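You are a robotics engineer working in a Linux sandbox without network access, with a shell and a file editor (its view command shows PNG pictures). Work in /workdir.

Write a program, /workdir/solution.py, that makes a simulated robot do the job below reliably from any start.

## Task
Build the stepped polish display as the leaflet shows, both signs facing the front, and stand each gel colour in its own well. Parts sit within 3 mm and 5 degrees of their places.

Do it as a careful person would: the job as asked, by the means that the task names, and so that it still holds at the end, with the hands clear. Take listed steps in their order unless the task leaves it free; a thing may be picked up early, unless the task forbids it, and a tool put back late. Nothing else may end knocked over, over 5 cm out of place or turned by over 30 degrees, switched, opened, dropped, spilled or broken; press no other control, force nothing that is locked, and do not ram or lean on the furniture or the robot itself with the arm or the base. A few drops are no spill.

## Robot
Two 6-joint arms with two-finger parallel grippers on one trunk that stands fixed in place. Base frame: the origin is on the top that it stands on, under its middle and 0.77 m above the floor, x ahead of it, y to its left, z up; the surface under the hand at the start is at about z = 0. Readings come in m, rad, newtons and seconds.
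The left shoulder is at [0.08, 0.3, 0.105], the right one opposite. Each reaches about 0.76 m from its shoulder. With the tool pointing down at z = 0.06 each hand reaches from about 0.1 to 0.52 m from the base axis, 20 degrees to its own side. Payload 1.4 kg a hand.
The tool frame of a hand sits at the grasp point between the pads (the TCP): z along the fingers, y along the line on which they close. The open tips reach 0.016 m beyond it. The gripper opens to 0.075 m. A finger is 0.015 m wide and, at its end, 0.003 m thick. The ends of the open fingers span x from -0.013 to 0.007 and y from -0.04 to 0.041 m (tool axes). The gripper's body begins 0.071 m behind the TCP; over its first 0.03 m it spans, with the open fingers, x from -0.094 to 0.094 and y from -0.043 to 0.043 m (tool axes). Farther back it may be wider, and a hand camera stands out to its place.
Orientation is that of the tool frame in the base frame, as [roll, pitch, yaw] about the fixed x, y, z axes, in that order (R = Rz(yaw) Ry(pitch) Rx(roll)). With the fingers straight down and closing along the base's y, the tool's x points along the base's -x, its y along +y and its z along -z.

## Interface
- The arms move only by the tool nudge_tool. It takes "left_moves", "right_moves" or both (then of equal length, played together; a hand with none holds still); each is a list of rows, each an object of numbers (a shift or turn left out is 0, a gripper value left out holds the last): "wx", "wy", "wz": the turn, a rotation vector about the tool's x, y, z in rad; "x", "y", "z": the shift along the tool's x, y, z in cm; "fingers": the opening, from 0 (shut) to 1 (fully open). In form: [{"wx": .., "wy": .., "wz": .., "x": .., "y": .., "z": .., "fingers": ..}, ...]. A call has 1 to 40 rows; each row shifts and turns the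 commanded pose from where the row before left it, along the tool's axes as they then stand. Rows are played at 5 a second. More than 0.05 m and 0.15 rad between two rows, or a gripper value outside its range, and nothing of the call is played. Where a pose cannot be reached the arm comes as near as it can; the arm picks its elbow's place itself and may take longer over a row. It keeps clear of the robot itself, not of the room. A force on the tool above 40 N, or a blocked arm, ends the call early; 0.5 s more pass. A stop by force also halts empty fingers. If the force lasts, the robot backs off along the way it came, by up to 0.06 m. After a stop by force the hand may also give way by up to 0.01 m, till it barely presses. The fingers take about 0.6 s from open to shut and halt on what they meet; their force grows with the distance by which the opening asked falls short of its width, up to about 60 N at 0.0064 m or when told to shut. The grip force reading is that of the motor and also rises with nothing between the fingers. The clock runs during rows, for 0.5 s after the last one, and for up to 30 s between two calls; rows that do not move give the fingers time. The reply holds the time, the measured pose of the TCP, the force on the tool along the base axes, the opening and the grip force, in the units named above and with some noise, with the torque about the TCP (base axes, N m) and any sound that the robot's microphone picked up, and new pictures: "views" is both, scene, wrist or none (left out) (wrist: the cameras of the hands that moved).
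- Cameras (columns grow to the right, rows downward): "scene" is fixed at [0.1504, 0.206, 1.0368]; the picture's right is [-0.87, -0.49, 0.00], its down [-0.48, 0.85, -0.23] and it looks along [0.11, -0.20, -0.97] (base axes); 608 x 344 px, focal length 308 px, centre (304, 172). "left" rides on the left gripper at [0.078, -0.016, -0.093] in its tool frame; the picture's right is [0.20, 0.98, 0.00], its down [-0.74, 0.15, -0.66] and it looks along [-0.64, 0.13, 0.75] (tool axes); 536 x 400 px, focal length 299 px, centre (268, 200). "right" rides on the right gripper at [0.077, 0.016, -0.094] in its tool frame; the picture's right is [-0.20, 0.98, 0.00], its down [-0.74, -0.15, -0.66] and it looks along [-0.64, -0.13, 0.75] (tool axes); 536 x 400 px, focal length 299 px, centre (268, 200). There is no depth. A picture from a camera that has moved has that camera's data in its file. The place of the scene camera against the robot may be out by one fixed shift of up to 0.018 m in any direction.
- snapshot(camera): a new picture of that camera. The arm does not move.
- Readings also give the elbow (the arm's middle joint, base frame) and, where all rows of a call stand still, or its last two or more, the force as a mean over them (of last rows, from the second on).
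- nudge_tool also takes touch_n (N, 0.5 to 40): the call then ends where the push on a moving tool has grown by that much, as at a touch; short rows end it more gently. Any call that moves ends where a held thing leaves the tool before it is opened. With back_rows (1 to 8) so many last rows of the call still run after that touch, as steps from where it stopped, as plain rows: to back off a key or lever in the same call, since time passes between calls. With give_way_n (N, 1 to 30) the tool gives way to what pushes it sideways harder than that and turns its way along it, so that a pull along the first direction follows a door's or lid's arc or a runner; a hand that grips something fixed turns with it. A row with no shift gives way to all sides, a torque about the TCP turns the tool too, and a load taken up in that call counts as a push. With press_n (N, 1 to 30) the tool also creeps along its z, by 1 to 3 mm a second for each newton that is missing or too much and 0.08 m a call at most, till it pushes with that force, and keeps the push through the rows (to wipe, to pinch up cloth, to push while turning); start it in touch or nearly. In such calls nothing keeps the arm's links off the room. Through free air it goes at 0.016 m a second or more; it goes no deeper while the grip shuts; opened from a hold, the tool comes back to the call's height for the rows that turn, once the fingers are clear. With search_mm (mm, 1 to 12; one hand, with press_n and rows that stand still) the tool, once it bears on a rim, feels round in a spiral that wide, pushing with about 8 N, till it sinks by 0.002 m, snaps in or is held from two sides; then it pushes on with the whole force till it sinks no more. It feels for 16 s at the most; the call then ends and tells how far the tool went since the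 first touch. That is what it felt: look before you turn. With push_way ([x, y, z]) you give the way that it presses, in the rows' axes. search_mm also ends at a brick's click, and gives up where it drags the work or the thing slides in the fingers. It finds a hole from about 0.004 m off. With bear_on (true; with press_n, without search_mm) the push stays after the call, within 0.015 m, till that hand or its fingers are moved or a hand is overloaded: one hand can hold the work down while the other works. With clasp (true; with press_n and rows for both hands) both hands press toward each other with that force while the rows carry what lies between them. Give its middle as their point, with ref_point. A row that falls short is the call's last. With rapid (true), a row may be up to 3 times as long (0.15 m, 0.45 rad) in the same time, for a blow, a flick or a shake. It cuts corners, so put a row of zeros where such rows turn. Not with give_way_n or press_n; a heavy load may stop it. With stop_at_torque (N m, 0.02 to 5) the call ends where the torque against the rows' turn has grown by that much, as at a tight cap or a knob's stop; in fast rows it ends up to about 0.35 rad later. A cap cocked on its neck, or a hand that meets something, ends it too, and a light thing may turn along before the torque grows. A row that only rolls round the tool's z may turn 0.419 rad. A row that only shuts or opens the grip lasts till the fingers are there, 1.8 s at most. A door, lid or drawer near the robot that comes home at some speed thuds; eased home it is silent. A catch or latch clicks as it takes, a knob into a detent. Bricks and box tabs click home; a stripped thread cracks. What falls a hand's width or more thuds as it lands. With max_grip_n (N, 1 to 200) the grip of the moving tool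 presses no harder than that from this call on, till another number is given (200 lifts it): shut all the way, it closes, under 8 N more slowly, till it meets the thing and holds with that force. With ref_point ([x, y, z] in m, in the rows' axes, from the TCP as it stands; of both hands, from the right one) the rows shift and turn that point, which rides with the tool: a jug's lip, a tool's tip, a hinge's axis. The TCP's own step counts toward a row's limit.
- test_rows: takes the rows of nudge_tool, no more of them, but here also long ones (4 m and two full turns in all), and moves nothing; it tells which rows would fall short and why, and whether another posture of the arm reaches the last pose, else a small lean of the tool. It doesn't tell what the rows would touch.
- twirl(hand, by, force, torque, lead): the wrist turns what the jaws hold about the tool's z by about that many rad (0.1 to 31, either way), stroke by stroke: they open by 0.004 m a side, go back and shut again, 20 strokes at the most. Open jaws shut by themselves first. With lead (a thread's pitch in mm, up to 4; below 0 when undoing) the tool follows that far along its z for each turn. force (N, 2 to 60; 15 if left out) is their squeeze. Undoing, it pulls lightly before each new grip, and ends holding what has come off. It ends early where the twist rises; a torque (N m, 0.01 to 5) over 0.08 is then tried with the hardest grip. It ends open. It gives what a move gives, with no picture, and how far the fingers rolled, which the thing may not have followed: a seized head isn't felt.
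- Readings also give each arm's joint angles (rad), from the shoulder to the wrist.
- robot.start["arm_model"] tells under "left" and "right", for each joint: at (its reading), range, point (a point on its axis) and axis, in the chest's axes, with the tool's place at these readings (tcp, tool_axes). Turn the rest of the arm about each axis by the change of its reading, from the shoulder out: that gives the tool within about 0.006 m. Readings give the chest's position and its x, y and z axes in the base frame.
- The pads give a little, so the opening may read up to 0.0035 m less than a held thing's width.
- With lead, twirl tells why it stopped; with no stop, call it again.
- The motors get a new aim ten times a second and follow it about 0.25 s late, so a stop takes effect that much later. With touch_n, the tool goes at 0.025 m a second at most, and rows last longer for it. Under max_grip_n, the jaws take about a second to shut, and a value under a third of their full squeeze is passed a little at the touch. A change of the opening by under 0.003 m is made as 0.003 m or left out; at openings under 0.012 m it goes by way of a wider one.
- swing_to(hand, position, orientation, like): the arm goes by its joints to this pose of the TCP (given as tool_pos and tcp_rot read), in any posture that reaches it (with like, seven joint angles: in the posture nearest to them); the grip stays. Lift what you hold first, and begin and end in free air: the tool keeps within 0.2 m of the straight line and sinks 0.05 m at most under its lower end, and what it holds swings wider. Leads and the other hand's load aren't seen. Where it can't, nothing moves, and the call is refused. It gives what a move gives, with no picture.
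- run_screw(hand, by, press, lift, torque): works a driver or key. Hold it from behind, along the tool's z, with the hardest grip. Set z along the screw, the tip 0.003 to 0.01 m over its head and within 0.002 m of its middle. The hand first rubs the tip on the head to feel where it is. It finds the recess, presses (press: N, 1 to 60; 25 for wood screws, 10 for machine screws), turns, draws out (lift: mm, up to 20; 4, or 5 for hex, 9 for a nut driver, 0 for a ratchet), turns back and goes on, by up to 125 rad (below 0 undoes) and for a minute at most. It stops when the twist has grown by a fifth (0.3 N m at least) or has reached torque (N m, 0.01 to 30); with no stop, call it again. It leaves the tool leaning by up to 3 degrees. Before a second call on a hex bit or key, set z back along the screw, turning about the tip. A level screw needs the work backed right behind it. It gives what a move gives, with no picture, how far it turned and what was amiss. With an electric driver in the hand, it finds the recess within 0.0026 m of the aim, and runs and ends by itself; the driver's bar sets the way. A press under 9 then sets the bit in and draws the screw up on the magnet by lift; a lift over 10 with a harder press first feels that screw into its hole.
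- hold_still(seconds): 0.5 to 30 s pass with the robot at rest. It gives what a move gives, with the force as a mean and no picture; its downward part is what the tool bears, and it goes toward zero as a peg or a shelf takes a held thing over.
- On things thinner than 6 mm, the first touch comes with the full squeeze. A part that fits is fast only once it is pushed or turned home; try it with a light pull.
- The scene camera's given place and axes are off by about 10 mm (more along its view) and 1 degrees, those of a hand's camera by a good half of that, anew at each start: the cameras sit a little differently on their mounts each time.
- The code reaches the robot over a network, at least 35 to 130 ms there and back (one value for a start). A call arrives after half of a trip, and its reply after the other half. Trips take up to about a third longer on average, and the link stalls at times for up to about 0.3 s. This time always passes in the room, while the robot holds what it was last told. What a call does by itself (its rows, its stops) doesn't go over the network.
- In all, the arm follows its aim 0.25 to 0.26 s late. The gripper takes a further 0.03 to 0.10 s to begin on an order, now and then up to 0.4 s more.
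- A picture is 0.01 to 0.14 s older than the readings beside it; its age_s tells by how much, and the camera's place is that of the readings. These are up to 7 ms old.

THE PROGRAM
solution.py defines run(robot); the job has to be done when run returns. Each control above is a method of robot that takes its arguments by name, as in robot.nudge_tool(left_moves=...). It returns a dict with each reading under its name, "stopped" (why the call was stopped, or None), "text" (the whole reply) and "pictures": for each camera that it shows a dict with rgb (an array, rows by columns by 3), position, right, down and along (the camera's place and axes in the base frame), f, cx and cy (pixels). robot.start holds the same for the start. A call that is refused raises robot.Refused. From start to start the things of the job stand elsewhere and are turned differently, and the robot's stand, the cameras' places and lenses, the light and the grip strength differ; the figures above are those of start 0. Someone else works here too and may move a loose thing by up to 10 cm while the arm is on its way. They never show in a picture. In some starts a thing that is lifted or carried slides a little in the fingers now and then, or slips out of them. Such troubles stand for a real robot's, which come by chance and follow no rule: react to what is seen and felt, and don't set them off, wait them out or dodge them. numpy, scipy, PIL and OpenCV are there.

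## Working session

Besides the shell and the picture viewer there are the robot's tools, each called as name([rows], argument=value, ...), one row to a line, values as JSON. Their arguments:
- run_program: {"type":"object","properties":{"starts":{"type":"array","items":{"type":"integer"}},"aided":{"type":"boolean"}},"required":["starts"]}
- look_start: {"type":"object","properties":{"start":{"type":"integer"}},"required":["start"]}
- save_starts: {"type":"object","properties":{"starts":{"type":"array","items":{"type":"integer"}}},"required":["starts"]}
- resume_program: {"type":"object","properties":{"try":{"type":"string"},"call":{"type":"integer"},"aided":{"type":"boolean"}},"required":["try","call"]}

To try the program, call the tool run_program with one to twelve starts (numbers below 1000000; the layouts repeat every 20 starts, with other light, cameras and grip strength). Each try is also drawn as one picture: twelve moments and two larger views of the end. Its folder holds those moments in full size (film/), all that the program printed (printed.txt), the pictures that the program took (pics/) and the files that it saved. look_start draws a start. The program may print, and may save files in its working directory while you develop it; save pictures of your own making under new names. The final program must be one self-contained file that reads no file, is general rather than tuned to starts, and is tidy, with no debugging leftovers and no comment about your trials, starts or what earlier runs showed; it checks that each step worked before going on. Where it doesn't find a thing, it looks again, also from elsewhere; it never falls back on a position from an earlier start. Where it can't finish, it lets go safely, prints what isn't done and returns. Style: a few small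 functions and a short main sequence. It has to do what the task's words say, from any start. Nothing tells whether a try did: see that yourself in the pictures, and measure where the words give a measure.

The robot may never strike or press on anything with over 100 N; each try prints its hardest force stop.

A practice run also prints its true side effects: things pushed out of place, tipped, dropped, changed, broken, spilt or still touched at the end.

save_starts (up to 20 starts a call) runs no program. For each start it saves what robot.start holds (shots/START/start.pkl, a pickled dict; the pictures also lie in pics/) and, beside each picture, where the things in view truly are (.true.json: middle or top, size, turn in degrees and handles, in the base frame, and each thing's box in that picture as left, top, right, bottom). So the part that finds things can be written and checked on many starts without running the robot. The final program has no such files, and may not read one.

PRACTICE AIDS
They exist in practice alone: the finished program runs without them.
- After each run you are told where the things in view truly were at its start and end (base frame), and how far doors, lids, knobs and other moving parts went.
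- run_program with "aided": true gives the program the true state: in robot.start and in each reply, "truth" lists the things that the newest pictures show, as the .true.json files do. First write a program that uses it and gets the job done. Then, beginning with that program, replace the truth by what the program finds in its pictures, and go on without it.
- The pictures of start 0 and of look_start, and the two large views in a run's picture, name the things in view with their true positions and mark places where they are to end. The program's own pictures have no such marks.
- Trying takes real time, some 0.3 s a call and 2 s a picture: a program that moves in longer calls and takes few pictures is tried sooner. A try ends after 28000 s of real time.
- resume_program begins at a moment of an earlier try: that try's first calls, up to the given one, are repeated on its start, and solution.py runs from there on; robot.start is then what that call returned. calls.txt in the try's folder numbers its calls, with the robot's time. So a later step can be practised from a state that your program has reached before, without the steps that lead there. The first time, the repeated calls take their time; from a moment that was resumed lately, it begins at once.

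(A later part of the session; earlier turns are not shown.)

```bash
cd /workdir && cat src/i_base.py src/j_job.py; cat empty.py
```

```text
# ---------------------------------------------------------------- the base

SURVEY = ((205, 125, 165, 48, 12), (190, 140, 125, 45, 26), (220, 70, 130, 5, 5),
          (171, 45, 150, 81, 19), (290, 125, 125, 105, 0), (270, 70, 150, 155, -32))


def survey(cell):
    """Look at the middle of the table with both hands; gives the base and the free lane it lies in."""
    arms, views = cell.arms, []
    for arm in arms:
        park(cell, arm)
    for arm in arms:
        for view in SURVEY:
            arm.travel(mirrored(arm, *view))
            views.append((arm, arm.picture()))
        park(cell, arm)
        calibrate_camera(arm, [picture for owner, picture in views if owner is arm])
    resting = [arm.reading for arm in arms]
    base = calibrate(views)
    lane = None if base is None else free_lane(views, base[1, 3])
    for arm, reading in zip(arms, resting):
        arm.locate(reading)
    if base is None:
        raise Failed("the base was not found")
    for arm in arms:
        arm.doubt = spread(1.5, .35)
    cell.base, cell.lane = Body(base, LYING, BASE), lane


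def locate_base(cell):
    """Look for the base, with all that stands on it, from above; only its slots tell which way round it lies."""
    base, mates = cell.base, cell.display
    for shot in (cell.shot(arm) for arm in cell.arms for _ in viewpoints(cell, arm, MIDDLE_VIEWS)):
        start = {body: body.local for body in unsure([shot], mates)}
        best, guesses = (0, start), [base.local] + [thing.pose for thing in find_base(shot, LYING)[:3]]
        for guess, turn in itertools.product(guesses, (0, 180)):
            base.local = at(*guess[:2, 3], 0, heading(guess) + turn)
            align(shot, base, mates)
            fit([shot], mates)
            LOG('locate', P(base.pose), base.support, base.seen, support(mates), shots=[shot], things=mates)
            if support(mates) > max(best[0], .75) and sum(mate.seen for mate in mates) > 200:
                best = support(mates), {body: body.local for body in start}
            restore(start)
        restore(best[1])
        if best[0]:
            return
    raise Failed("the base was not found")


def free_lane(views, middle):
    """The right and left limits of the bare wood between the trays."""
    across, wood = np.arange(-300, 300, 2.), []
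    points = grid(across, np.arange(220, 400, 6), [4])[:, [1, 0, 2]]
    for arm, picture in views:
        shot = arm.recall(picture)
        r, g, b = shot.image[shot.index(points)].T
        wood.append(np.where(shot.in_view(points), np.where((r > 1.15 * b) & (g > b), 1, -1), 0))
    taken = across[(np.sum(wood, 0).reshape(len(across), -1) < 0).mean(1) > .3]
    return max([-300, *taken[taken < middle - 80]]), min([300, *taken[taken > middle + 80]])


def rim_grasps():
    """One finger in a long slot and one outside the base."""
    for side, y, facing, lean in itertools.product((-1, 1), (8, -45, 60), (90, -90), (0, 15)):
        yield tool(side * 109.25, y, 25, facing, lean), .02 * lean + .004 * abs(y - 8)


def plan_stroke(cell, start, goal, pivot):
    """The arm, grasp and way that bring the base nearest to its goal in one go."""
    turn = wrap(heading(goal) - heading(start))
    turns = [turn + 90 * k for k in sorted(range(-4, 5), key=lambda k: abs(wrap(90 * k))) if abs(turn + 90 * k) < 215]
    for turn in turns:
        way, options = [start, up(55) @ start], []
        if abs(turn) > 12:
            way += [at(*pivot, 55, heading(start) + share * turn) for share in np.linspace(0, 1, 7)]
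        way += [at(*goal[:2, 3], height, heading(start) + turn) for height in (55, 0)]
        for arm, (grasp, cost) in itertools.product(cell.arms, rim_grasps()):
            poses = [T @ grasp for T in way[1:2] + way]
            options.append((cost + rate(arm, poses, 26, cell.loose), arm, poses, (arm, grasp, way)))
        plan = choose(cell, options)
        if plan:
            return plan
    raise Failed("the base cannot be reached")


def turn_base(cell):
    """Set the base down between the trays with its front to the robot."""
    base, lane = cell.base, cell.lane
    goal = at(255, np.clip(np.clip(np.mean(lane), -40, 30), lane[0] + 130, lane[1] - 130), 0, -90)
    pivot = 255, max(lane[0] + 166, np.mean(lane))
    for _ in range(5):
        if norm(offset(base.pose, goal) / spread(10, 4)) < 1:
            base.doubt = spread((2, 2, 0), (0, 0, .7))
            return
        arm, grasp, way = plan_stroke(cell, base.pose, goal, pivot)
        reach_for(cell, arm, base, grasp, 25.5)
        take(arm, base, grasp, 21.5, 25.5)
        for start, end in zip(way[:-2], way[1:-1]):
            count = int(norm(offset(start, end) / spread(25, 16))) + 1
            for k in range(1, count + 1):
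                arm.slide(moved(start, offset(start, end) * k / count) @ grasp)
                arm.learn(1)
        arm.lead = np.zeros(6)
        arm.slide(way[-1] @ grasp, 5)
        let_go(arm, 25.5, LYING)
        base.local = at(*base.pose[:2, 3], 0, heading(base.pose))
        arm.slide(up(50) @ arm.pose, 10)
        if hone([cell.shot(arm)], base, 12) < .7:
            raise Failed("the base is not where it was put")
    raise Failed("the base did not come to its place")


# ---------------------------------------------------------------- the job

ROWS = "front shelf", "middle shelf", "back shelf"
SIDES = "left side panel", "right side panel"
LEAFLET = (  # stage by stage, each part's name, kind, place on the base, and the parts that carry it
    [(name, PANELS, at(x, 8, 6), ()) for name, x in zip(SIDES, (-95, 95))],
    [(name, SHELVES, at(0, y + 8, z + 6), SIDES) for name, (y, z) in zip(ROWS, STEPS)],
    [("header sign", HEADERS, at(0, 77, 141), SIDES), ("price sign", PRICES, at(0, -87, 6), ())],
    [(name, BOTTLES, at(x, STEPS[row][0] + 8, STEPS[row][1] + 10), (ROWS[row],))
     for name, (row, x) in zip(COLOURS, itertools.product((2, 1, 0), WELLS))])
FRONT_VIEWS = tool(0, -20, 205, 90, 35), tool(-75, -75, 150, 50, 25), tool(75, -75, 150, 130, 25)


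def seat_of(cell, kind, home, carriers):
    """A place on the base, shifted with the parts that carry it."""
    shifts = []
    for part in (cell.built[name] for name in carriers):
        point = apply(inv(part.home), home[:3, 3] + [0, 0, kind.depth])
        point[0] *= part.shape is SHELF
        shifts.append(apply(part.local, point) - apply(part.home, point))
    return cell.base.pose @ pose(np.mean(shifts or [np.zeros(3)], 0)) @ home


def view_display(cell, view):
    """A shot from this place over the base, with the display fitted to it."""
    shot = view_from(cell, [cell.base.pose @ at(y=-back) @ view for back in (0, 20, 40)], 20)
    align(shot, cell.base, cell.display)
    fit([shot], cell.display)
    LOG('view', [round(t.support, 2) for t in cell.display], shots=[shot], things=cell.display)
    return shot


def sits(shot, part, kind):
    """Whether the shot shows this part in its place."""
    if part.seen > 30 and part.support < .8:
        stray = part.double(part.parent, ASKEW)
        if hone([shot], stray, 10, (1, -1, 2, -2)) > max(part.support + .15, kind.trust):
            part.local, part.support = stray.local, stray.support
    eye = apply(inv(part.parent.pose), shot.camera.pose[:3, 3])
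    seen, wanted = (apply(T, part.shape.corners) - eye for T in (part.local, part.home))
    misfit = (norm(np.cross(seen, wanted), axis=1) / norm(seen, axis=1)).max()  # across the line of sight
    LOG('  sits', NAME(part), part.support, part.seen, misfit, offset(part.home, part.local) / spread(1, 1))
    facing = not isinstance(part.shape, Sign) or lettering([shot], part) > .08
    LOG('  facing', lettering([shot], part)) if isinstance(part.shape, Sign) else 0
    return part.seen > 30 and part.support > kind.trust and misfit < 3.5 and facing


def confirm(cell, steps, *first):
    """See that these parts are in their places; one that no view shows there counts as loose again."""
    shots, doubtful = [], {name: kind for name, kind, *_ in steps}
    for shot in itertools.chain(first, (view_display(cell, view) for view in FRONT_VIEWS)):
        shots.append(shot.fix_to(cell.base))
        doubtful = {name: kind for name, kind in doubtful.items() if not sits(shot, cell.built[name], kind)}
        if not doubtful:
            return
        restore({cell.built[name]: cell.built[name].home for name in doubtful})
    for name, kind in doubtful.items():
        part = cell.built.pop(name)
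        strays = [(shot, part.double(cell.base, ASKEW)) for shot in shots]
        places = [stray.local for shot, stray in strays if hone([shot], stray, 12, (1, -1, 2, -2)) > kind.trust]
        if len(places) > 1:
            part.local, part.doubt, part.home = typical(places), ASKEW, None
        else:
            part.attach(None, kind.loose)
        face_about(shots, part)
        LOG('astray', P(part.pose), [round(s.support, 2) for _, s in strays], shots=shots[:3], things=[part])
        cell.loose.append(part)
    raise Failed(f"the {name} does not sit in its place")


def build(cell, name, kind, home, carriers):
    """Fetch a part, put it in its place, and see that it stays there."""
    seat = functools.partial(seat_of, cell, kind, home, carriers)
    LOG('=====', name)
    arm = next((arm for arm in cell.arms if arm.load), None)
    arm = arm or fetch(cell, kind, find(cell, kind, name if kind is BOTTLES else None), seat())
    if arm.grasped[1] > kind.width + 10:
        arm = pass_on(cell, arm, kind, seat())
    part = arm.load
    place(cell, arm, kind, seat)
    part.attach(cell.base, kind.snug, home)
    cell.loose.remove(part)
    cell.built[name] = part
    shot = cell.shot(arm)
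    align(shot, cell.base, cell.display)
    fit([shot], cell.display)
    LOG('free', shots=[shot], things=cell.display)
    confirm(cell, [(name, kind)], shot)


def complete(cell, stage):
    for step in stage:
        if step[0] not in cell.built:
            build(cell, *step)
    confirm(cell, stage)


def withdraw(cell, arm):
    """Lift the hand out of where it was working, and note if its load is gone."""
    if arm.load and arm.width < arm.grasped[1] - 2:
        cell.loose = [thing for thing in cell.loose if thing is not arm.load]
        arm.load.attach(None, LYING)
        arm.load = None
        arm.grip(arm.grasped[2])
    if arm.load and arm.load.shape is BASE:
        arm.slide(up(-arm.load.pose[2, 3]) @ arm.pose, 5)
        let_go(arm, arm.grasped[2], LYING)
    with contextlib.suppress(Failed):
        for rise in (20, 20):
            if rate(arm, [up(rise) @ arm.pose], arm.width, []) < np.inf:
                arm.slide(up(rise) @ arm.pose, 6)
    park(cell, arm)


def recover(cell):
    """After a mishap, get the hands clear and look at everything afresh."""
    for arm in sorted(cell.arms, key=lambda arm: bool(arm.load)):
        withdraw(cell, arm)
    if cell.base:
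        locate_base(cell)
        take_stock(cell)


def persist(cell, action, *arguments):
    """Do a step, and try again while it goes wrong no more than six times without progress."""
    setbacks = []
    while True:
        try:
            if setbacks:
                recover(cell)
            return action(cell, *arguments)
        except Failed as trouble:
            LOG('FAILED', action.__name__, trouble)
            setbacks.append(len(cell.built))
            if setbacks.count(setbacks[-1]) > 6:
                raise


def put_back(cell, arm):
    """Return the hand's load to where it was taken from."""
    place, _, opening = arm.grasped
    go(cell, arm, up(40) @ place)
    arm.settle(up(16) @ place, .6, 3)
    arm.slide(place, 3)
    let_go(arm, opening, LYING)


def finish(cell):
    """Leave both hands empty and clear of the work."""
    for arm in cell.arms:
        with contextlib.suppress(Failed, arm.robot.Refused):
            if arm.load:
                withdraw(cell, arm)
            if arm.load:
                put_back(cell, arm)
            withdraw(cell, arm)


def run(robot):
    cell = Cell(robot)
    try:
        persist(cell, survey)
        persist(cell, take_stock)
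        persist(cell, turn_base)
        for stage in LEAFLET:
            persist(cell, complete, stage)
        print("The display is finished.")
    except (Failed, Missing, robot.Refused) as trouble:
        missing = [name for stage in LEAFLET for name, *_ in stage if name not in cell.built]
        print(f"Stopped, because {trouble}. Not done:", ", ".join(missing) or "the last check")
    finish(cell)
```

run_program(starts=[120,123,127,130], aided=true)

```text
start 120: the program ran to its end; ended at 3450 s after 1998 calls; force stops 0; side effects: none; picture: runs/060_start120/film.png
truly, at the start (base frame, m): display base middle [0.286, 0.003, 0.008], turned 167.0 degrees; header sign middle [0.321, -0.511, 0.029], turned 179.0 degrees; price sign middle [0.436, 0.292, 0.022], turned -86.0 degrees; bottle shelf middle [0.231, 0.281, 0.02], turned -85.0 degrees; bottle shelf middle [0.304, 0.283, 0.02], turned -87.0 degrees; bottle shelf middle [0.378, 0.285, 0.02], turned -85.0 degrees; side panel middle [0.33, -0.461, 0.087], turned -91.0 degrees; side panel middle [0.33, -0.411, 0.087], turned -91.0 degrees; pink gel polish middle [0.354, -0.264, 0.04], turned -90.0 degrees; red gel polish middle [0.238, -0.322, 0.04], turned -90.0 degrees; orange gel polish middle [0.412, -0.206, 0.04], turned -90.0 degrees; yellow gel polish middle [0.296, -0.264, 0.04], turned -90.0 degrees; green gel polish middle [0.412, -0.322, 0.04], turned -90.0 degrees; teal gel polish middle [0.238, -0.206, 0.04], turned -90.0 degrees; blue gel polish middle [0.296, -0.322, 0.04], turned -90.0 degrees; purple gel polish middle [0.396, -0.252, 0.04], turned 88.0 degrees
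truly, at the end (base frame, m): display base middle [0.254, -0.003, 0.008], turned -91.0 degrees; header sign middle [0.405, -0.126, 0.011], turned -99.0 degrees; price sign middle [0.22, 0.082, 0.057], turned -91.0 degrees; bottle shelf middle [0.206, -0.002, 0.034], turned -91.0 degrees; bottle shelf middle [0.252, -0.003, 0.059], turned -91.0 degrees; bottle shelf middle [0.298, -0.004, 0.084], turned -91.0 degrees; side panel middle [0.261, -0.098, 0.089], turned -91.0 degrees; side panel middle [0.264, 0.092, 0.089], turned -91.0 degrees; pink gel polish middle [0.354, -0.264, 0.04], turned -90.0 degrees; red gel polish middle [0.205, 0.018, 0.066], turned 91.0 degrees; orange gel polish middle [0.431, -0.211, 0.04], turned -94.0 degrees; yellow gel polish middle [0.3, -0.271, 0.04], turned -77.0 degrees; green gel polish middle [0.412, -0.322, 0.04], turned -90.0 degrees; teal gel polish middle [0.179, -0.224, 0.019], turned -65.0 degrees; blue gel polish middle [0.296, -0.322, 0.04], turned -90.0 degrees; purple gel polish middle [0.368, -0.016, 0.014], turned 0.0 degrees

start 123: the program ran to its end; ended at 5686 s after 3195 calls; force stops 0; side effects: none; picture: runs/060_start123/film.png
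truly, at the start (base frame, m): display base middle [0.302, -0.006, 0.008], turned -4.0 degrees; header sign middle [0.308, -0.518, 0.029], turned -173.0 degrees; price sign middle [0.43, 0.25, 0.022], turned -89.0 degrees; bottle shelf middle [0.225, 0.25, 0.02], turned -88.0 degrees; bottle shelf middle [0.298, 0.248, 0.02], turned -90.0 degrees; bottle shelf middle [0.371, 0.246, 0.02], turned -89.0 degrees; side panel middle [0.31, -0.468, 0.087], turned -83.0 degrees; side panel middle [0.304, -0.418, 0.087], turned -83.0 degrees; pink gel polish middle [0.354, -0.264, 0.04], turned -90.0 degrees; red gel polish middle [0.238, -0.322, 0.04], turned -90.0 degrees; orange gel polish middle [0.412, -0.206, 0.04], turned -90.0 degrees; yellow gel polish middle [0.296, -0.264, 0.04], turned -90.0 degrees; green gel polish middle [0.412, -0.322, 0.04], turned -90.0 degrees; teal gel polish middle [0.238, -0.206, 0.04], turned -90.0 degrees; blue gel polish middle [0.296, -0.322, 0.04], turned -90.0 degrees; purple gel polish middle [0.412, -0.264, 0.04], turned -90.0 degrees
truly, at the end (base frame, m): display base middle [0.253, -0.024, 0.008], turned -90.0 degrees; header sign middle [0.395, -0.051, 0.002], turned -95.0 degrees; bottle shelf middle [0.204, -0.024, 0.034], turned -90.0 degrees; bottle shelf middle [0.25, -0.024, 0.059], turned -90.0 degrees; side panel middle [0.261, -0.119, 0.089], turned -90.0 degrees; side panel middle [0.261, 0.071, 0.089], turned -90.0 degrees; pink gel polish middle [0.354, -0.264, 0.04], turned -90.0 degrees; red gel polish middle [0.238, -0.322, 0.04], turned -90.0 degrees; orange gel polish middle [0.412, -0.206, 0.04], turned -90.0 degrees; yellow gel polish middle [0.266, -0.233, 0.018], turned 1.0 degrees; teal gel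 polish middle [0.236, -0.207, 0.04], turned -92.0 degrees; blue gel polish middle [0.296, -0.322, 0.04], turned -90.0 degrees; purple gel polish middle [0.412, -0.264, 0.04], turned -90.0 degrees; white gel polish middle [0.297, -0.206, 0.04], turned -88.0 degrees; grey gel polish middle [0.343, -0.309, 0.04], turned 162.0 degrees; brown gel polish middle [0.238, -0.264, 0.04], turned -90.0 degrees

start 127: the program ran to its end; ended at 7447 s after 4364 calls; force stops 0; side effects: none; picture: runs/060_start127/film.png
truly, at the start (base frame, m): display base middle [0.31, -0.004, 0.008], turned 94.0 degrees; header sign middle [0.274, -0.51, 0.029], turned 180.0 degrees; price sign middle [0.381, 0.291, 0.022], turned -88.0 degrees; bottle shelf middle [0.176, 0.285, 0.02], turned -87.0 degrees; bottle shelf middle [0.249, 0.286, 0.02], turned -89.0 degrees; bottle shelf middle [0.322, 0.286, 0.02], turned -87.0 degrees; side panel middle [0.282, -0.46, 0.087], turned -90.0 degrees; side panel middle [0.282, -0.41, 0.087], turned -90.0 degrees; pink gel polish middle [0.308, -0.26, 0.04], turned -89.0 degrees; red gel polish middle [0.193, -0.32, 0.04], turned -89.0 degrees; orange gel polish middle [0.365, -0.201, 0.04], turned -89.0 degrees; yellow gel polish middle [0.25, -0.261, 0.04], turned -89.0 degrees; green gel polish middle [0.367, -0.317, 0.04], turned -89.0 degrees; teal gel polish middle [0.191, -0.204, 0.04], turned -89.0 degrees; blue gel polish middle [0.251, -0.319, 0.04], turned -89.0 degrees; purple gel polish middle [0.366, -0.259, 0.04], turned -89.0 degrees
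truly, at the end (base frame, m): display base middle [0.251, 0.002, 0.008], turned -89.0 degrees; header sign middle [0.329, 0.002, 0.166], turned -89.0 degrees; price sign middle [0.221, 0.269, 0.014], turned -94.0 degrees; bottle shelf middle [0.202, 0.001, 0.034], turned -89.0 degrees; bottle shelf middle [0.248, 0.001, 0.059], turned -89.0 degrees; bottle shelf middle [0.295, 0.002, 0.084], turned -89.0 degrees; side panel middle [0.261, -0.094, 0.089], turned -89.0 degrees; side panel middle [0.258, 0.096, 0.089], turned -89.0 degrees; pink gel polish middle [0.119, -0.27, 0.014], turned 19.0 degrees; red gel polish middle [0.193, -0.32, 0.04], turned -89.0 degrees; orange gel polish middle [0.365, -0.201, 0.04], turned -89.0 degrees; yellow gel polish middle [0.226, -0.262, 0.04], turned -85.0 degrees; green gel polish middle [0.367, -0.317, 0.04], turned -89.0 degrees; teal gel polish middle [0.191, -0.204, 0.04], turned -89.0 degrees; blue gel polish middle [0.251, -0.319, 0.04], turned -89.0 degrees; purple gel polish middle [0.366, -0.259, 0.04], turned -89.0 degrees

start 130: the program ran to its end; ended at 7291 s after 4140 calls; force stops 1, the hardest at 45 N; side effects: none; picture: runs/060_start130/film.png
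truly, at the start (base frame, m): display base middle [0.293, 0.039, 0.008], turned -80.0 degrees; header sign middle [0.282, -0.462, 0.029], turned 179.0 degrees; price sign middle [0.381, 0.318, 0.022], turned -89.0 degrees; bottle shelf middle [0.176, 0.319, 0.02], turned -88.0 degrees; bottle shelf middle [0.249, 0.317, 0.02], turned -90.0 degrees; bottle shelf middle [0.322, 0.314, 0.02], turned -89.0 degrees; side panel middle [0.291, -0.412, 0.087], turned -91.0 degrees; side panel middle [0.292, -0.362, 0.087], turned -91.0 degrees; pink gel polish middle [0.313, -0.225, 0.04], turned 7.0 degrees; red gel polish middle [0.188, -0.272, 0.04], turned -90.0 degrees; orange gel polish middle [0.356, -0.167, 0.04], turned -173.0 degrees; yellow gel polish middle [0.246, -0.214, 0.04], turned -90.0 degrees; green gel polish middle [0.362, -0.272, 0.04], turned -90.0 degrees; teal gel polish middle [0.188, -0.156, 0.04], turned -90.0 degrees; blue gel polish middle [0.24, -0.259, 0.04], turned 104.0 degrees; purple gel polish middle [0.362, -0.214, 0.04], turned -90.0 degrees
truly, at the end (base frame, m): display base middle [0.26, 0.025, 0.008], turned -93.0 degrees; header sign middle [0.356, 0.006, 0.041], turned -96.0 degrees; price sign middle [0.137, 0.048, 0.002], turned -86.0 degrees; bottle shelf middle [0.258, 0.025, 0.059], turned 87.0 degrees; bottle shelf middle [0.212, 0.027, 0.034], turned 87.0 degrees; bottle shelf middle [0.304, 0.022, 0.084], turned 87.0 degrees; side panel middle [0.264, -0.07, 0.089], turned -93.0 degrees; side panel middle [0.273, 0.119, 0.089], turned -93.0 degrees; pink gel polish middle [0.313, -0.225, 0.04], turned 7.0 degrees; red gel polish middle [0.188, -0.272, 0.04], turned -90.0 degrees; orange gel polish middle [0.356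, -0.167, 0.04], turned -173.0 degrees; yellow gel polish middle [0.246, -0.214, 0.04], turned -90.0 degrees; green gel polish middle [0.362, -0.272, 0.04], turned -90.0 degrees; teal gel polish middle [0.26, -0.017, 0.082], turned -140.0 degrees; blue gel polish middle [0.24, -0.259, 0.04], turned 104.0 degrees; purple gel polish middle [0.362, -0.214, 0.04], turned -90.0 degrees
```

```bash
cd /workdir; for s in 120 123 127 130; do echo "=== $s"; grep -E "DROP|TRUTH|RESULT|FAILED|took|CRASH|meeting|TROUBLE" runs/060_start$s/log.txt | cut -c1-150 | awk '{k=$0; if (k==prev) c++; else {if (prev!="") print prev (c>0?" x"c+1:""); c=0}; prev=k} END{print prev}' | head -70; done
```

```text
=== 120
 DROP HEADER (400.8 -85.1 192.8 y-105.5 t0.3) 19 29
 TROUBLE right row 1 (row 1: joint 4 at its end (1 is at the shoulder); short by 0.008 m and 0.0 rad) (407.4 -86.2 273.3 y-98.8 t143.4) (410.0 -85.0 2
 FAILED complete dropped
 TRUTH header [([0.402, -0.126, 0.011], -98.0, [0.0, 0.021])]
 took 260.14
 RESULT header sign no: a part was not found anywhere
 DROP PRICE (204.1 39.4 129.6 y-90.2 t7.6) 19 28
 TROUBLE left row 1 (row 1: joint 4 at its end (1 is at the shoulder); short by 0.013 m and 0.0 rad) (207.1 37.2 203.2 y89.3 t172.3) (211.7 38.3 216.1
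 FAILED complete dropped
 TRUTH price [([0.221, 0.082, 0.057], -91.0, [0.042, 0.072])]
 took 289.74
 FAILED complete no grasp fits x4
 FAILED complete the sign cannot be read where it was
 FAILED complete no grasp fits
 RESULT price sign no: no grasp fits
 DROP purple (260.9 -140.5 129.9 y4.3 t3.6) 10 19
 FAILED complete dropped
 TRUTH purple [([0.368, -0.016, 0.014], 0.0, [-0.005, 0.033])]
 took 100.33
 RESULT purple no: a part was not found anywhere
 DROP red (278.6 -133.6 131.3 y-3.2 t0.6) 11 21
 FAILED complete dropped
 RESULT red ok
=== 123
 FAILED complete the left side panel does not sit in its place
 DROP HEADER (342.1 -38.5 218.1 y-92.3 t0.1) 24 29
 TROUBLE right row 1 (row 1: joint 4 at its end (1 is at the shoulder); short by 0.01 m and 0.0 rad) (340.0 -36.6 277.9 y-96.9 t144.0) (342.6 -35.0 28
 FAILED complete dropped
 TRUTH header [([0.351, -0.044, 0.041], -94.0, [0.016, 0.066])]
 took 280.5
 RESULT header sign no: a part was not found anywhere
 DROP PRICE (158.8 -21.6 50.3 y-90.1 t1.9) 25 27
 FAILED complete dropped
 TRUTH price []
 took 417.95
 RESULT price sign no: a part was not found anywhere
 DROP yellow (244.4 -136.7 138.2 y35.2 t0.5) 8 17
 FAILED complete dropped
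 TRUTH yellow [([0.266, -0.233, 0.018], 0.0, [0.004, 0.032])]
 took 72.43
 FAILED complete no grasp fits
 TRUTH yellow [([0.266, -0.233, 0.018], 0.0, [0.004, 0.032])]
 took 92.99
 FAILED complete no grasp fits
 TRUTH yellow [([0.266, -0.233, 0.018], 0.0, [0.004, 0.032])]
 took 147.82
 FAILED complete no grasp fits
 TRUTH yellow [([0.266, -0.233, 0.018], 0.0, [0.004, 0.032])]
 took 89.28
 FAILED complete no grasp fits
 TRUTH yellow [([0.266, -0.233, 0.018], 0.0, [0.004, 0.032])]
 took 114.73
 RESULT yellow no: a part was not found anywhere
 FAILED complete it is not where it was
 DROP green (319.1 -25.5 150.1 y85.8 t11.8) 17 31
 FAILED complete dropped
 TRUTH green []
 took 73.68
 FAILED complete no grasp fits
 TRUTH green []
 took 77.89
 FAILED complete no grasp fits
 TRUTH green []
 took 80.83
 RESULT green no: a part was not found anywhere
=== 127
 FAILED complete the left side panel does not sit in its place
 FAILED complete the right side panel does not sit in its place x2
 DROP HEADER (345.2 -459.7 78.8 y-164.7 t1.8) 7 29
 FAILED complete dropped
 FAILED complete it is not where it was x2
 RESULT header sign ok
 DROP PRICE (251.7 249.6 109.8 y-88.3 t2.0) 11 24
 TROUBLE left row 1 (row 1: joint 4 at its end (1 is at the shoulder); short by 0.019 m and 0.0 rad) (254.4 243.8 171.7 y89.4 t178.9) (254.1 244.4 188
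 FAILED complete dropped
 TRUTH price [([0.221, 0.269, 0.014], -94.0, [0.012, 0.016])]
 took 320.13
 FAILED complete the fingers did not get round it
 TRUTH price [([0.221, 0.269, 0.014], -94.0, [0.012, 0.016])]
 took 274.81
 FAILED complete the fingers did not get round it
 TRUTH price [([0.221, 0.269, 0.014], -94.0, [0.012, 0.016])]
 took 286.0
 FAILED complete the fingers did not get round it
 TRUTH price [([0.221, 0.269, 0.014], -94.0, [0.012, 0.016])]
 took 275.4
 FAILED complete the fingers did not get round it
 TRUTH price [([0.221, 0.269, 0.014], -94.0, [0.012, 0.016])]
 took 266.4
 FAILED complete the fingers did not get round it
 TRUTH price [([0.221, 0.269, 0.014], -94.0, [0.012, 0.016])]
 took 240.15
 FAILED complete the fingers did not get round it
 RESULT price sign no: the fingers did not get round it
 DROP pink (185.0 -256.6 176.1 y16.6 t11.7) 12 27
 TROUBLE right row 1 (row 1: joint 4 at its end (1 is at the shoulder); short by 0.025 m and 0.0 rad) (158.2 -268.9 213.2 y-169.2 t150.4) (198.3 -255.
 FAILED complete dropped
 TROUBLE left row 14 (row 14: joint 4 at its end (1 is at the shoulder); short by 0.003 m and 0.052 rad) (211.6 343.5 224.4 y-171.6 t161.9) (210.6 347
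 FAILED complete the left arm did not get there: row 14 (row 14: joint 4 at its end (1 is at the shoulder); short by 0.003 m and 0.052 rad)
 TRUTH pink [([0.119, -0.27, 0.014], 19.0, [-0.006, 0.033])]
 took 393.86
 RESULT pink no: a part was not found anywhere
 DROP white (259.4 22.8 138.2 y0.6 t0.6) 12 15
 TROUBLE right row 1 (row 1: joint 4 at its end (1 is at the shoulder); short by 0.007 m and 0.0 rad) (264.1 15.0 237.5 y177.7 t146.6) (267.1 14.9 239
 FAILED complete dropped
 TRUTH white []
 took 196.46
 FAILED complete no grasp fits
 TRUTH white []
 took 222.02
 FAILED complete no grasp fits
 TRUTH white []
 took 187.25
 FAILED complete no grasp fits
 TRUTH white []
 took 174.5
 FAILED complete no grasp fits
 TRUTH white []
 took 177.0
 FAILED complete no grasp fits
 TROUBLE right row 14 (row 14: joint 4 at its end (1 is at the shoulder); short by 0.003 m and 0.035 rad) (222.3 -298.2 221.0 y-179.3 t163.7) (231.9 -
 FAILED complete the right arm did not get there: row 14 (row 14: joint 4 at its end (1 is at the shoulder); short by 0.003 m and 0.035 rad)
 RESULT white no: the right arm did not get there: row 14 (row 14: joint 4 at its end (1 is at the shoulder); short by 0.003 m and 0.035 rad)
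=== 130
 FAILED complete it did not go in
 TROUBLE left stopped in row 11 (left hand): the force on the tool passed its limit at 45 N (the readings are from after the stop); the commanded pose
 FAILED complete the left arm did not get there: stopped in row 11 (left hand): the force on the tool passed its limit at 45 N (the readings are from 
 FAILED complete it has to be taken afresh
 DROP HEADER (347.3 21.2 220.9 y-94.4 t9.9) 24 28
 TROUBLE right row 1 (row 1: joint 4 at its end (1 is at the shoulder); short by 0.008 m and 0.0 rad) (345.3 11.7 311.2 y-98.7 t133.6) (344.7 13.9 316
 FAILED complete dropped
 TRUTH header [([0.356, 0.006, 0.041], -96.0, [0.016, 0.066])]
 took 237.65
 RESULT header sign no: a part was not found anywhere
 DROP PRICE (174.8 29.4 135.3 y-92.7 t9.7) 17 23
 TROUBLE left row 1 (row 1: joint 4 at its end (1 is at the shoulder); short by 0.005 m and 0.0 rad) (174.8 30.6 210.4 y87.3 t170.4) (177.3 32.0 216.4
 FAILED complete dropped
 FAILED complete the sign cannot be read where it was
 TRUTH price [([0.137, 0.048, 0.002], -86.0, [0.0, 0.004])]
 took 197.72
 FAILED complete no grasp fits
 TRUTH price [([0.137, 0.048, 0.002], -86.0, [0.0, 0.004])]
 took 208.26
 FAILED complete no grasp fits
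 TRUTH price [([0.137, 0.048, 0.002], -86.0, [0.0, 0.004])]
 took 262.0
 FAILED complete no grasp fits
 TRUTH price [([0.137, 0.048, 0.002], -86.0, [0.0, 0.004])]
 took 221.98
 FAILED complete no grasp fits
 TRUTH price [([0.137, 0.048, 0.002], -86.0, [0.0, 0.004])]
 took 208.59
 FAILED complete no grasp fits
 RESULT price sign no: no grasp fits
 DROP teal (258.2 44.5 96.1 y27.5 t0.7) 11 12
 FAILED complete dropped
 TRUTH teal [([0.26, -0.017, 0.082], -141.0, [0.058, 0.106])]
 took 67.72
 FAILED complete no grasp fits
 TRUTH teal [([0.26, -0.017, 0.082], -141.0, [0.058, 0.106])]
 took 77.58
 FAILED complete no grasp fits
 TRUTH teal [([0.26, -0.017, 0.082], -141.0, [0.058, 0.106])]
 took 61.94
 FAILED complete no grasp fits
 TRUTH teal [([0.26, -0.017, 0.082], -141.0, [0.058, 0.106])]
 took 75.42
 FAILED complete no grasp fits
 TRUTH teal [([0.26, -0.017, 0.082], -141.0, [0.058, 0.106])]
 took 92.67
 FAILED complete no grasp fits
 TRUTH teal [([0.26, -0.017, 0.082], -141.0, [0.058, 0.106])]
 took 100.55
 FAILED complete no grasp fits
 RESULT teal no: no grasp fits
 DROP black (230.9 -113.3 150.7 y106.9 t3.0) 20 25
 TROUBLE right row 1 (row 1: joint 4 at its end (1 is at the shoulder); short by 0.022 m and 0.0 rad) (229.0 -111.3 213.3 y-77.0 t153.0) (236.3 -107.3
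 FAILED complete dropped
 TRUTH black []
 took 226.71
 RESULT black no: a part was not found anywhere
```

```bash
cd /workdir && cp -r src src_v11 && diff -u src_v10 src | grep -v "^diff" | cut -c1-190 | grep -E "^(-|@@|\+\+\+)" | head -220
```

```text
--- src_v10/a_geom.py	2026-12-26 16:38:07.051010461 +0000
+++ src/a_geom.py	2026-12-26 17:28:42.324598804 +0000
@@ -51,6 +51,14 @@
@@ -84,6 +92,10 @@
@@ -100,6 +112,11 @@
--- src_v10/b_shapes.py	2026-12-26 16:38:07.051063261 +0000
+++ src/b_shapes.py	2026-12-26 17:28:42.323140682 +0000
@@ -118,6 +118,17 @@
--- src_v10/c_vision.py	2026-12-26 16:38:07.051172141 +0000
+++ src/c_vision.py	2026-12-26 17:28:42.323812503 +0000
@@ -60,7 +60,7 @@
-        bare = (points[:, 2] > thing.shape.rack) | (tilt(thing.pose) > 45)
@@ -219,10 +219,12 @@
-        points = apply(turn, spots) + places[likely, None]
-        hits, shown = np.sum([shot.gather(shot.coloured(test), points) for shot in shots], 0)
-        likely[likely] = hits > .5 * np.maximum(shown, .4 * len(spots) * len(shots) ** .5)
@@ -239,9 +241,8 @@
-def search(shots, shape, places, yaws, doubt, slack, count, slopes=(0,)):
-    turns = np.array([at(yaw=yaw) @ pitched(slope) for yaw in yaws for slope in slopes])
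@@ -250,7 +251,7 @@
-        alike = turns[:, :3, 0] @ turns[i, :3, 0] > np.cos(11.9 * DEG)
--- src_v10/e_calib.py	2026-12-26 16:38:07.051202741 +0000
+++ src/e_calib.py	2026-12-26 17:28:42.323948153 +0000
@@ -30,8 +30,7 @@
-    guesses = [arm.truly(angles) @ seen for arm, angles, seen in sightings]
-    guess = min(guesses, key=lambda T: sum(min(norm(offset(T, U) / spread(3, 1)), 30) for U in guesses))
@@ -58,4 +57,4 @@
-    return search([shot], BASE, places, np.arange(-180, 180, 4.), doubt, 5, 6)
--- src_v10/f_way.py	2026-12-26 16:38:07.051218601 +0000
+++ src/f_way.py	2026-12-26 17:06:53.336426673 +0000
@@ -53,7 +53,8 @@
-            park(cell, cell.other(arm))
@@ -134,7 +135,8 @@
-    plan = choose(cell, [(rate(arm, [T], opening, cell.things) + .01 * k, arm, [T], (arm, T))
--- src_v10/g_find.py	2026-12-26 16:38:07.051238061 +0000
+++ src/g_find.py	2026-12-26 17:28:42.324536554 +0000
@@ -36,6 +36,28 @@
@@ -45,10 +67,6 @@
-POSTS = dataclasses.replace(  # a panel that lies flat is pinched across its post
-    PANELS, width=21.5, opening=34,
-    grasps=[(pitched(-90 * face) @ tool(z * face, 69, 12, yaw, lean), .05 * lean)
-            for face, z, yaw, lean in itertools.product((1, -1), (100, 82), (0, 180), (6, 18))])
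@@ -73,6 +91,16 @@
@@ -84,20 +112,27 @@
-    total = 0
-    for shot in shots:
-        eye = apply(inv(sign.pose), shot.camera.pose[:3, 3])
-        face = shot.image[showing(shot, sign, grid(span(30, 1.5), [2 * np.sign(eye[1])], np.arange(18, 32, 1.5)))]
-        if len(face) > 150:
-            dark, bright = np.percentile(face[:, 1], (20, 92)) + 10
-            total -= np.log(bright / dark / 2.4) * eye[1] / norm(eye)
-    return total
-    """If this is a sign with its lettering on what was taken for its back, turn its pose round."""
@@ -107,7 +142,7 @@
-    return [norm(np.log((seen + 15) / np.add(COLOURS[name], 15))) ** 2 for name in names]
@@ -127,7 +162,7 @@
-        for thing in search(shots, kind.shape, places, kind.yaws, kind.loose, 3, wanted and wanted + 5):
@@ -158,25 +193,28 @@
-def find_fallen(cell, kind, test, top, slopes):
-    views, yaws = MIDDLE_VIEWS + SIDE_VIEWS[2:], np.arange(0, 360 / len(kind.turns), 6)
-    places = grid(np.arange(50, 400, 9), span(420, 9), np.arange(0, 110, 12) if kind is SHELVES else (3, 11, 19, 31))
-        hits, shown = np.sum([shot.gather(shot.coloured(test), places[:, None] + [0, 0, top]) for shot in shots], 0)
-        for part in search(shots, kind.shape, places[hits > .6 * shown], yaws, FALLEN, 5, 8, slopes):
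-                part.local = up(sunk(cell, part)) @ part.local
-            if not cell.lacks(kind):
@@ -188,10 +226,8 @@
-        if cell.lacks(SHELVES):
-            find_fallen(cell, SHELVES, is_rosy, 16, span(27, 9))
-        if cell.lacks(PANELS):
-            find_fallen(cell, PANELS, is_white, 3, (-100, -90, -78, -65, 0, 65, 78, 90, 100))
@@ -206,13 +242,15 @@
-        raise Missing("a part was not found standing anywhere")
-    views = [level(sign.pose) @ at(yaw=side + turn) @ tool(0, -back, z, 90, lean)
--- src_v10/h_hand.py	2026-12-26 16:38:07.051256631 +0000
+++ src/h_hand.py	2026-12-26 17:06:53.339328497 +0000
@@ -33,7 +33,7 @@
-    upright = inv(grasp) @ level(grasp)
@@ -196,34 +196,37 @@
-        poses = [T @ at(z=z, yaw=turn) @ grasp for z in (rise, rise / 2, 0)]
-        options = []
-        for grasp, cost in kind.grasps:
-            cost += min(way[0] for way in approaches(arm, kind, seat, grasp, kind.depth + 20, cell.without(*parts)))
-            for part in parts if cost < np.inf else ():
-                options += [(cost + own + .02 * part.pose[0, 3], arm, poses, (arm, part, turn, grasp))
-                            for own, _, poses, turn in approaches(arm, kind, part.pose, grasp, 50, cell.without(part))]
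-        plan = choose(cell, options)
-    loose = part.parent is None
-    opening = kind.opening + kind.spare * loose
-    if loose:
@@ -263,68 +266,85 @@
-def meeting(cell, arm, panel, pinch):
-    """The cost and the pose at which this hand best holds out a panel, pinched like this, for the other one."""
-    obstacles, options = cell.without(panel), [(np.inf, None)]
-    for x, y, z, yaw, slope in grid((220, 270), (0, -80), (110, 150), range(0, 360, 20), (22, 42)):
-        T = at(x, y * arm.side, z, yaw) @ pitched(-slope * np.sign(pinch[0, 3]))
-        cost = rate(arm, [T @ pinch], POSTS.opening, obstacles)
-        if cost < np.inf and min(clearances(PANEL.cloud, [T], obstacles)) > 15:
-            poses = [T @ up(rise) @ PANELS.grasps[0][0] for rise in (50, 0)]
-            options.append((cost + rate(cell.other(arm), poses, PANELS.opening, obstacles) + z / 500, T))
-def plan_pinch(cell, panel):
-    """An arm and a grasp for a panel that lies flat."""
-    options = []
-    for arm, (pinch, cost) in itertools.product(cell.arms, POSTS.grasps):
-        poses = [hovering(panel.pose, rise) @ pinch for rise in (50, 25, 7)]
-        cost += rate(arm, poses, POSTS.opening, cell.without(panel))
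-            options.append((cost + meeting(cell, arm, panel, pinch)[0], arm, poses, (arm, panel, np.eye(4), pinch)))
-def pass_on(cell, giver, seat):
-    """Hold a pinched panel up for the other hand, which takes it by its faces; gives that hand."""
-    taker, panel, grasp = cell.other(giver), giver.load, PANELS.grasps[0][0]
-    cost, T = meeting(cell, giver, panel, inv(panel.pose) @ giver.pose)
-    park(cell, taker)
-    panel.doubt = ASKEW
-    reach_for(cell, taker, panel, grasp, PANELS.opening)
-    take(taker, panel, grasp, PANELS.width, PANELS.opening)
-    giver.grip(POSTS.opening)
-    """Pick up one of these parts for the seat, moving it first if it lies awkwardly; gives the arm."""
-    if isinstance(kind.shape, Sign) and part.parent is None:
-        read_sign(cell, kind, part)
-    if kind is PANELS and tilt(part.pose) > 45:
-        kind, plan = POSTS, plan_pinch(cell, part)
-        plan = plan_grasp(cell, kind, parts, seat)
-    for spot in [] if plan else free_spots(cell, kind, part):
-        move = plan_grasp(cell, kind, [part], spot)
-        if move:
-            set_down(cell, pick_up(cell, kind, *move), kind, [spot])
-            plan = plan_grasp(cell, kind, [part], seat)
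-        if plan:
-            break
--- src_v10/j_job.py	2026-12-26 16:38:07.051299531 +0000
+++ src/j_job.py	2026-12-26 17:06:53.339751458 +0000
@@ -58,11 +58,14 @@
-        part.attach(cell.base, ASKEW)
-        if hone(shots, part, 12, (1, -1, 2, -2)) < kind.trust:
-        LOG('astray', P(part.pose), part.support, part.seen, shots=shots[:3], things=[part])
@@ -73,8 +76,8 @@
-    if kind is PANELS and arm.grasped[1] > 2 * kind.width:
-        arm = pass_on(cell, arm, seat())
```

```bash
cd /workdir && grep -E -A12 "FAILED complete the (left|right) side panel" runs/060_start123/log.txt runs/060_start127/log.txt | cut -c1-170 | head -5; grep -E "astray|=====|FAILED|TROUBLE" runs/060_start123/log.txt | head -12 | cut -c1-170; grep -E "astray|=====|FAILED|TROUBLE" runs/060_start127/log.txt | head -14 | cut -c1-170;  grep -E "astray|=====|FAILED|TROUBLE" runs/060_start130/log.txt | head -16 | cut -c1-220
```

```text
runs/060_start123/log.txt: FAILED complete the left side panel does not sit in its place
runs/060_start123/log.txt-#27 locate (252.9 -24.2 0.0 y-90.1 t0.0) 0.97 483 0.97
runs/060_start123/log.txt-#28 locate (253.5 -23.8 0.0 y89.9 t0.0) 0.66 463 0.66
runs/060_start123/log.txt-#29 locate (253.0 -24.4 0.0 y-90.1 t0.0) 0.97 483 0.97
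runs/060_start123/log.txt-#30 locate (253.2 -23.6 0.0 y89.9 t0.0) 0.66 460 0.66
 ===== left side panel
#26 astray (262.2 70.5 6.6 y-89.8 t2.6) [0.87, 0.96, 0.92, 0.89]
 FAILED complete the left side panel does not sit in its place
 ===== left side panel
 ===== right side panel
 ===== front shelf
 ===== middle shelf
 ===== back shelf
 ===== header sign
 TROUBLE right row 1 (row 1: joint 4 at its end (1 is at the shoulder); short by 0.01 m and 0.0 rad) (340.0 -36.6 277.9 y-96.9 t144.0) (342.6 -35.0 285.9 y-96.8 t144.3)
 FAILED complete dropped
 ===== header sign
 ===== left side panel
#16 astray (259.3 98.1 5.7 y-89.0 t2.4) [0.85, 0.95, 0.93, 0.92]
 FAILED complete the left side panel does not sit in its place
 ===== left side panel
 ===== right side panel
#48 astray (262.0 -93.8 6.0 y-88.9 t3.3) [0.86, 0.83, 0.91, 0.86]
 FAILED complete the right side panel does not sit in its place
 ===== right side panel
#70 astray (260.2 -92.6 7.2 y-89.2 t4.8) [0.85, 0.82, 0.92, 0.84]
 FAILED complete the right side panel does not sit in its place
 ===== right side panel
 ===== front shelf
 ===== middle shelf
 ===== back shelf
 ===== left side panel
 ===== right side panel
 ===== front shelf
 FAILED complete it did not go in
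 ===== front shelf
 TROUBLE left stopped in row 11 (left hand): the force on the tool passed its limit at 45 N (the readings are from after the stop); the commanded pose is now the measured one (168.9 321.6 42.3 y-85.4 t134.7) (169.0 325.3
 FAILED complete the left arm did not get there: stopped in row 11 (left hand): the force on the tool passed its limit at 45 N (the readings are from after the stop); the commanded pose is now the measured one
 ===== front shelf
 FAILED complete it has to be taken afresh
 ===== front shelf
 ===== middle shelf
 ===== back shelf
 ===== header sign
 TROUBLE right row 1 (row 1: joint 4 at its end (1 is at the shoulder); short by 0.008 m and 0.0 rad) (345.3 11.7 311.2 y-98.7 t133.6) (344.7 13.9 316.1 y-98.8 t134.1)
 FAILED complete dropped
 ===== header sign
```

```bash
cd /workdir && rm -rf src && cp -r src_v10 src && cat ed.py && sed -n '/^def confirm/,/^def build/p' src/j_job.py && sed -n '/^def find_fallen/,/^def read_sign/p' src/g_find.py && sed -n '/^def meeting/,/^def place/p' src/h_hand.py; grep -n "LOG\|_hues\|NAME(\|P(" src/*.py | grep -v "^[^:]*:[0-9]*: *LOG(" | cut -c1-160
```

```text
def sub(f,a,b,c=1):
    f='/workdir/src/'+f;s=open(f).read();assert s.count(a)>=1,(f,a);open(f,'w').write(s.replace(a,b,c))
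def func(f,name,new):
    import re
    f='/workdir/src/'+f;s=open(f).read()
    m=re.search(r'^def %s\(.*?(?=^\S|\Z)'%name,s,re.S|re.M);m=re.search(r'^def %s\([^\n]*\n(?:(?:[ ][^\n]*|)\n)*'%name,s,re.M);assert m,name
    tail='\n\n' if m.end()<len(s) else ''
    open(f,'w').write(s[:m.start()]+(new.strip('\n')+'\n'+tail if new.strip() else '')+s[m.end():])
def confirm(cell, steps, *first):
    """See that these parts are in their places; one that no view shows there counts as loose again."""
    shots, doubtful = [], {name: kind for name, kind, *_ in steps}
    for shot in itertools.chain(first, (view_display(cell, view) for view in FRONT_VIEWS)):
        shots.append(shot.fix_to(cell.base))
        doubtful = {name: kind for name, kind in doubtful.items() if not sits(shot, cell.built[name], kind)}
        if not doubtful:
            return
        restore({cell.built[name]: cell.built[name].home for name in doubtful})
    for name, kind in doubtful.items():
        part = cell.built.pop(name)
        part.attach(cell.base, ASKEW)
        if hone(shots, part, 12, (1, -1, 2, -2)) < kind.trust:
            part.attach(None, kind.loose)
        face_about(shots, part)
        LOG('astray', P(part.pose), part.support, part.seen, shots=shots[:3], things=[part])
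        cell.loose.append(part)
    raise Failed(f"the {name} does not sit in its place")


def build(cell, name, kind, home, carriers):
def find_fallen(cell, kind, test, top, slopes):
    """Look everywhere for a part that has come down aslant: first away from the known things, then on them too."""
    views, yaws = MIDDLE_VIEWS + SIDE_VIEWS[2:], np.arange(0, 360 / len(kind.turns), 6)
    shots = [arm.still(arm.picture()) for arm in cell.arms for _ in viewpoints(cell, arm, views)]
    places = grid(np.arange(50, 400, 9), span(420, 9), np.arange(0, 110, 12) if kind is SHELVES else (3, 11, 19, 31))
    for shot in shots:
        shot.blockers += cell.without(cell.base)
    for depth in (900, 170):
        for shot in shots:
            shot.free = shot.clear_to(depth)
        hits, shown = np.sum([shot.gather(shot.coloured(test), places[:, None] + [0, 0, top]) for shot in shots], 0)
        for part in search(shots, kind.shape, places[hits > .6 * shown], yaws, FALLEN, 5, 8, slopes):
            if part.merit > .3:
                reconsider(shots, part)
            if part.merit > .3 and part.support > .78 and not overlaps(cell, part, -1):
                part.local = up(sunk(cell, part)) @ part.local
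                cell.loose.append(part)
            LOG('fallen', depth, len(shots), P(part.pose), part.merit, part.support, part.seen, shots=shots[:3], things=[part])
            if not cell.lacks(kind):
                return


def take_stock(cell):
    """Note afresh where the loose parts are, looking again from other places while any is missing."""
    arms = [arm for arm in cell.arms[::-1] if not arm.load]
    cell.loose = [part for part in cell.loose if part.parent or all(part.pose[1, 3] * arm.side < 0 for arm in arms)]
    for shift in (0, -45, 45):
        for arm in arms:
            identify(cell, [arm.still(arm.picture()) for _ in viewpoints(cell, arm, SIDE_VIEWS, shift)], arm.side)
        cell.loose = [part for part in cell.loose if part.shape is not SHELF or part.parent or part.support > .7]
        if cell.lacks(SHELVES):
            find_fallen(cell, SHELVES, is_rosy, 16, span(27, 9))
        if cell.lacks(PANELS):
            find_fallen(cell, PANELS, is_white, 3, (-100, -90, -78, -65, 0, 65, 78, 90, 100))
        if not any(cell.lacks(kind) for kind in KINDS):
            return
    if cell.lacks(SHELVES) or cell.lacks(PANELS):
        raise Missing("a shelf or a side panel was not found in a pose to take it from")


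def find(cell, kind, colour):
    """The loose parts of this kind, or those of them that lie astray."""
    def known():
        return [part for part in cell.loose if part.shape is kind.shape and part.colour == colour]

    if not known():
        take_stock(cell)
    if not known():
        raise Missing("a part was not found standing anywhere")
    return [part for part in known() if part.doubt is not kind.loose] or known()


def read_sign(cell, kind, sign):
def meeting(cell, arm, panel, pinch):
    """The cost and the pose at which this hand best holds out a panel, pinched like this, for the other one."""
    obstacles, options = cell.without(panel), [(np.inf, None)]
    for x, y, z, yaw, slope in grid((220, 270), (0, -80), (110, 150), range(0, 360, 20), (22, 42)):
        T = at(x, y * arm.side, z, yaw) @ pitched(-slope * np.sign(pinch[0, 3]))
        cost = rate(arm, [T @ pinch], POSTS.opening, obstacles)
        if cost < np.inf and min(clearances(PANEL.cloud, [T], obstacles)) > 15:
            poses = [T @ up(rise) @ PANELS.grasps[0][0] for rise in (50, 0)]
            options.append((cost + rate(cell.other(arm), poses, PANELS.opening, obstacles) + z / 500, T))
    return min(options, key=lambda option: option[0])


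def plan_pinch(cell, panel):
    """An arm and a grasp for a panel that lies flat."""
    options = []
    for arm, (pinch, cost) in itertools.product(cell.arms, POSTS.grasps):
        poses = [hovering(panel.pose, rise) @ pinch for rise in (50, 25, 7)]
        cost += rate(arm, poses, POSTS.opening, cell.without(panel))
        if cost < np.inf:
            options.append((cost + meeting(cell, arm, panel, pinch)[0], arm, poses, (arm, panel, np.eye(4), pinch)))
    return choose(cell, options)


def pass_on(cell, giver, seat):
    """Hold a pinched panel up for the other hand, which takes it by its faces; gives that hand."""
    taker, panel, grasp = cell.other(giver), giver.load, PANELS.grasps[0][0]
    cost, T = meeting(cell, giver, panel, inv(panel.pose) @ giver.pose)
    LOG('meeting', cost, T if T is None else P(T))
    if cost == np.inf:
        raise Failed("the hands cannot meet")
    park(cell, taker)
    go(cell, giver, holding(giver, T))
    see_load(cell, giver)
    giver.settle(holding(giver, T), 2, 2)
    panel.doubt = ASKEW
    reach_for(cell, taker, panel, grasp, PANELS.opening)
    take(taker, panel, grasp, PANELS.width, PANELS.opening)
    taker.grasped = (seat @ up(10) @ grasp, *taker.grasped[1:])
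    giver.load = None
    giver.grip(POSTS.opening)
    giver.slide(giver.pose @ up(-40), 6)
    park(cell, giver)
    see_load(cell, taker)
    return taker


def fetch(cell, kind, parts, seat):
    """Pick up one of these parts for the seat, moving it first if it lies awkwardly; gives the arm."""
    part = parts[0]
    if isinstance(kind.shape, Sign) and part.parent is None:
        read_sign(cell, kind, part)
    if kind is PANELS and tilt(part.pose) > 45:
        kind, plan = POSTS, plan_pinch(cell, part)
    else:
        plan = plan_grasp(cell, kind, parts, seat)
    for spot in [] if plan else free_spots(cell, kind, part):
        move = plan_grasp(cell, kind, [part], spot)
        if move:
            set_down(cell, pick_up(cell, kind, *move), kind, [spot])
            plan = plan_grasp(cell, kind, [part], seat)
        if plan:
            break
    if not plan:
        raise Failed("no grasp fits")
    return pick_up(cell, kind, *plan)


def place(cell, arm, kind, seat):
```

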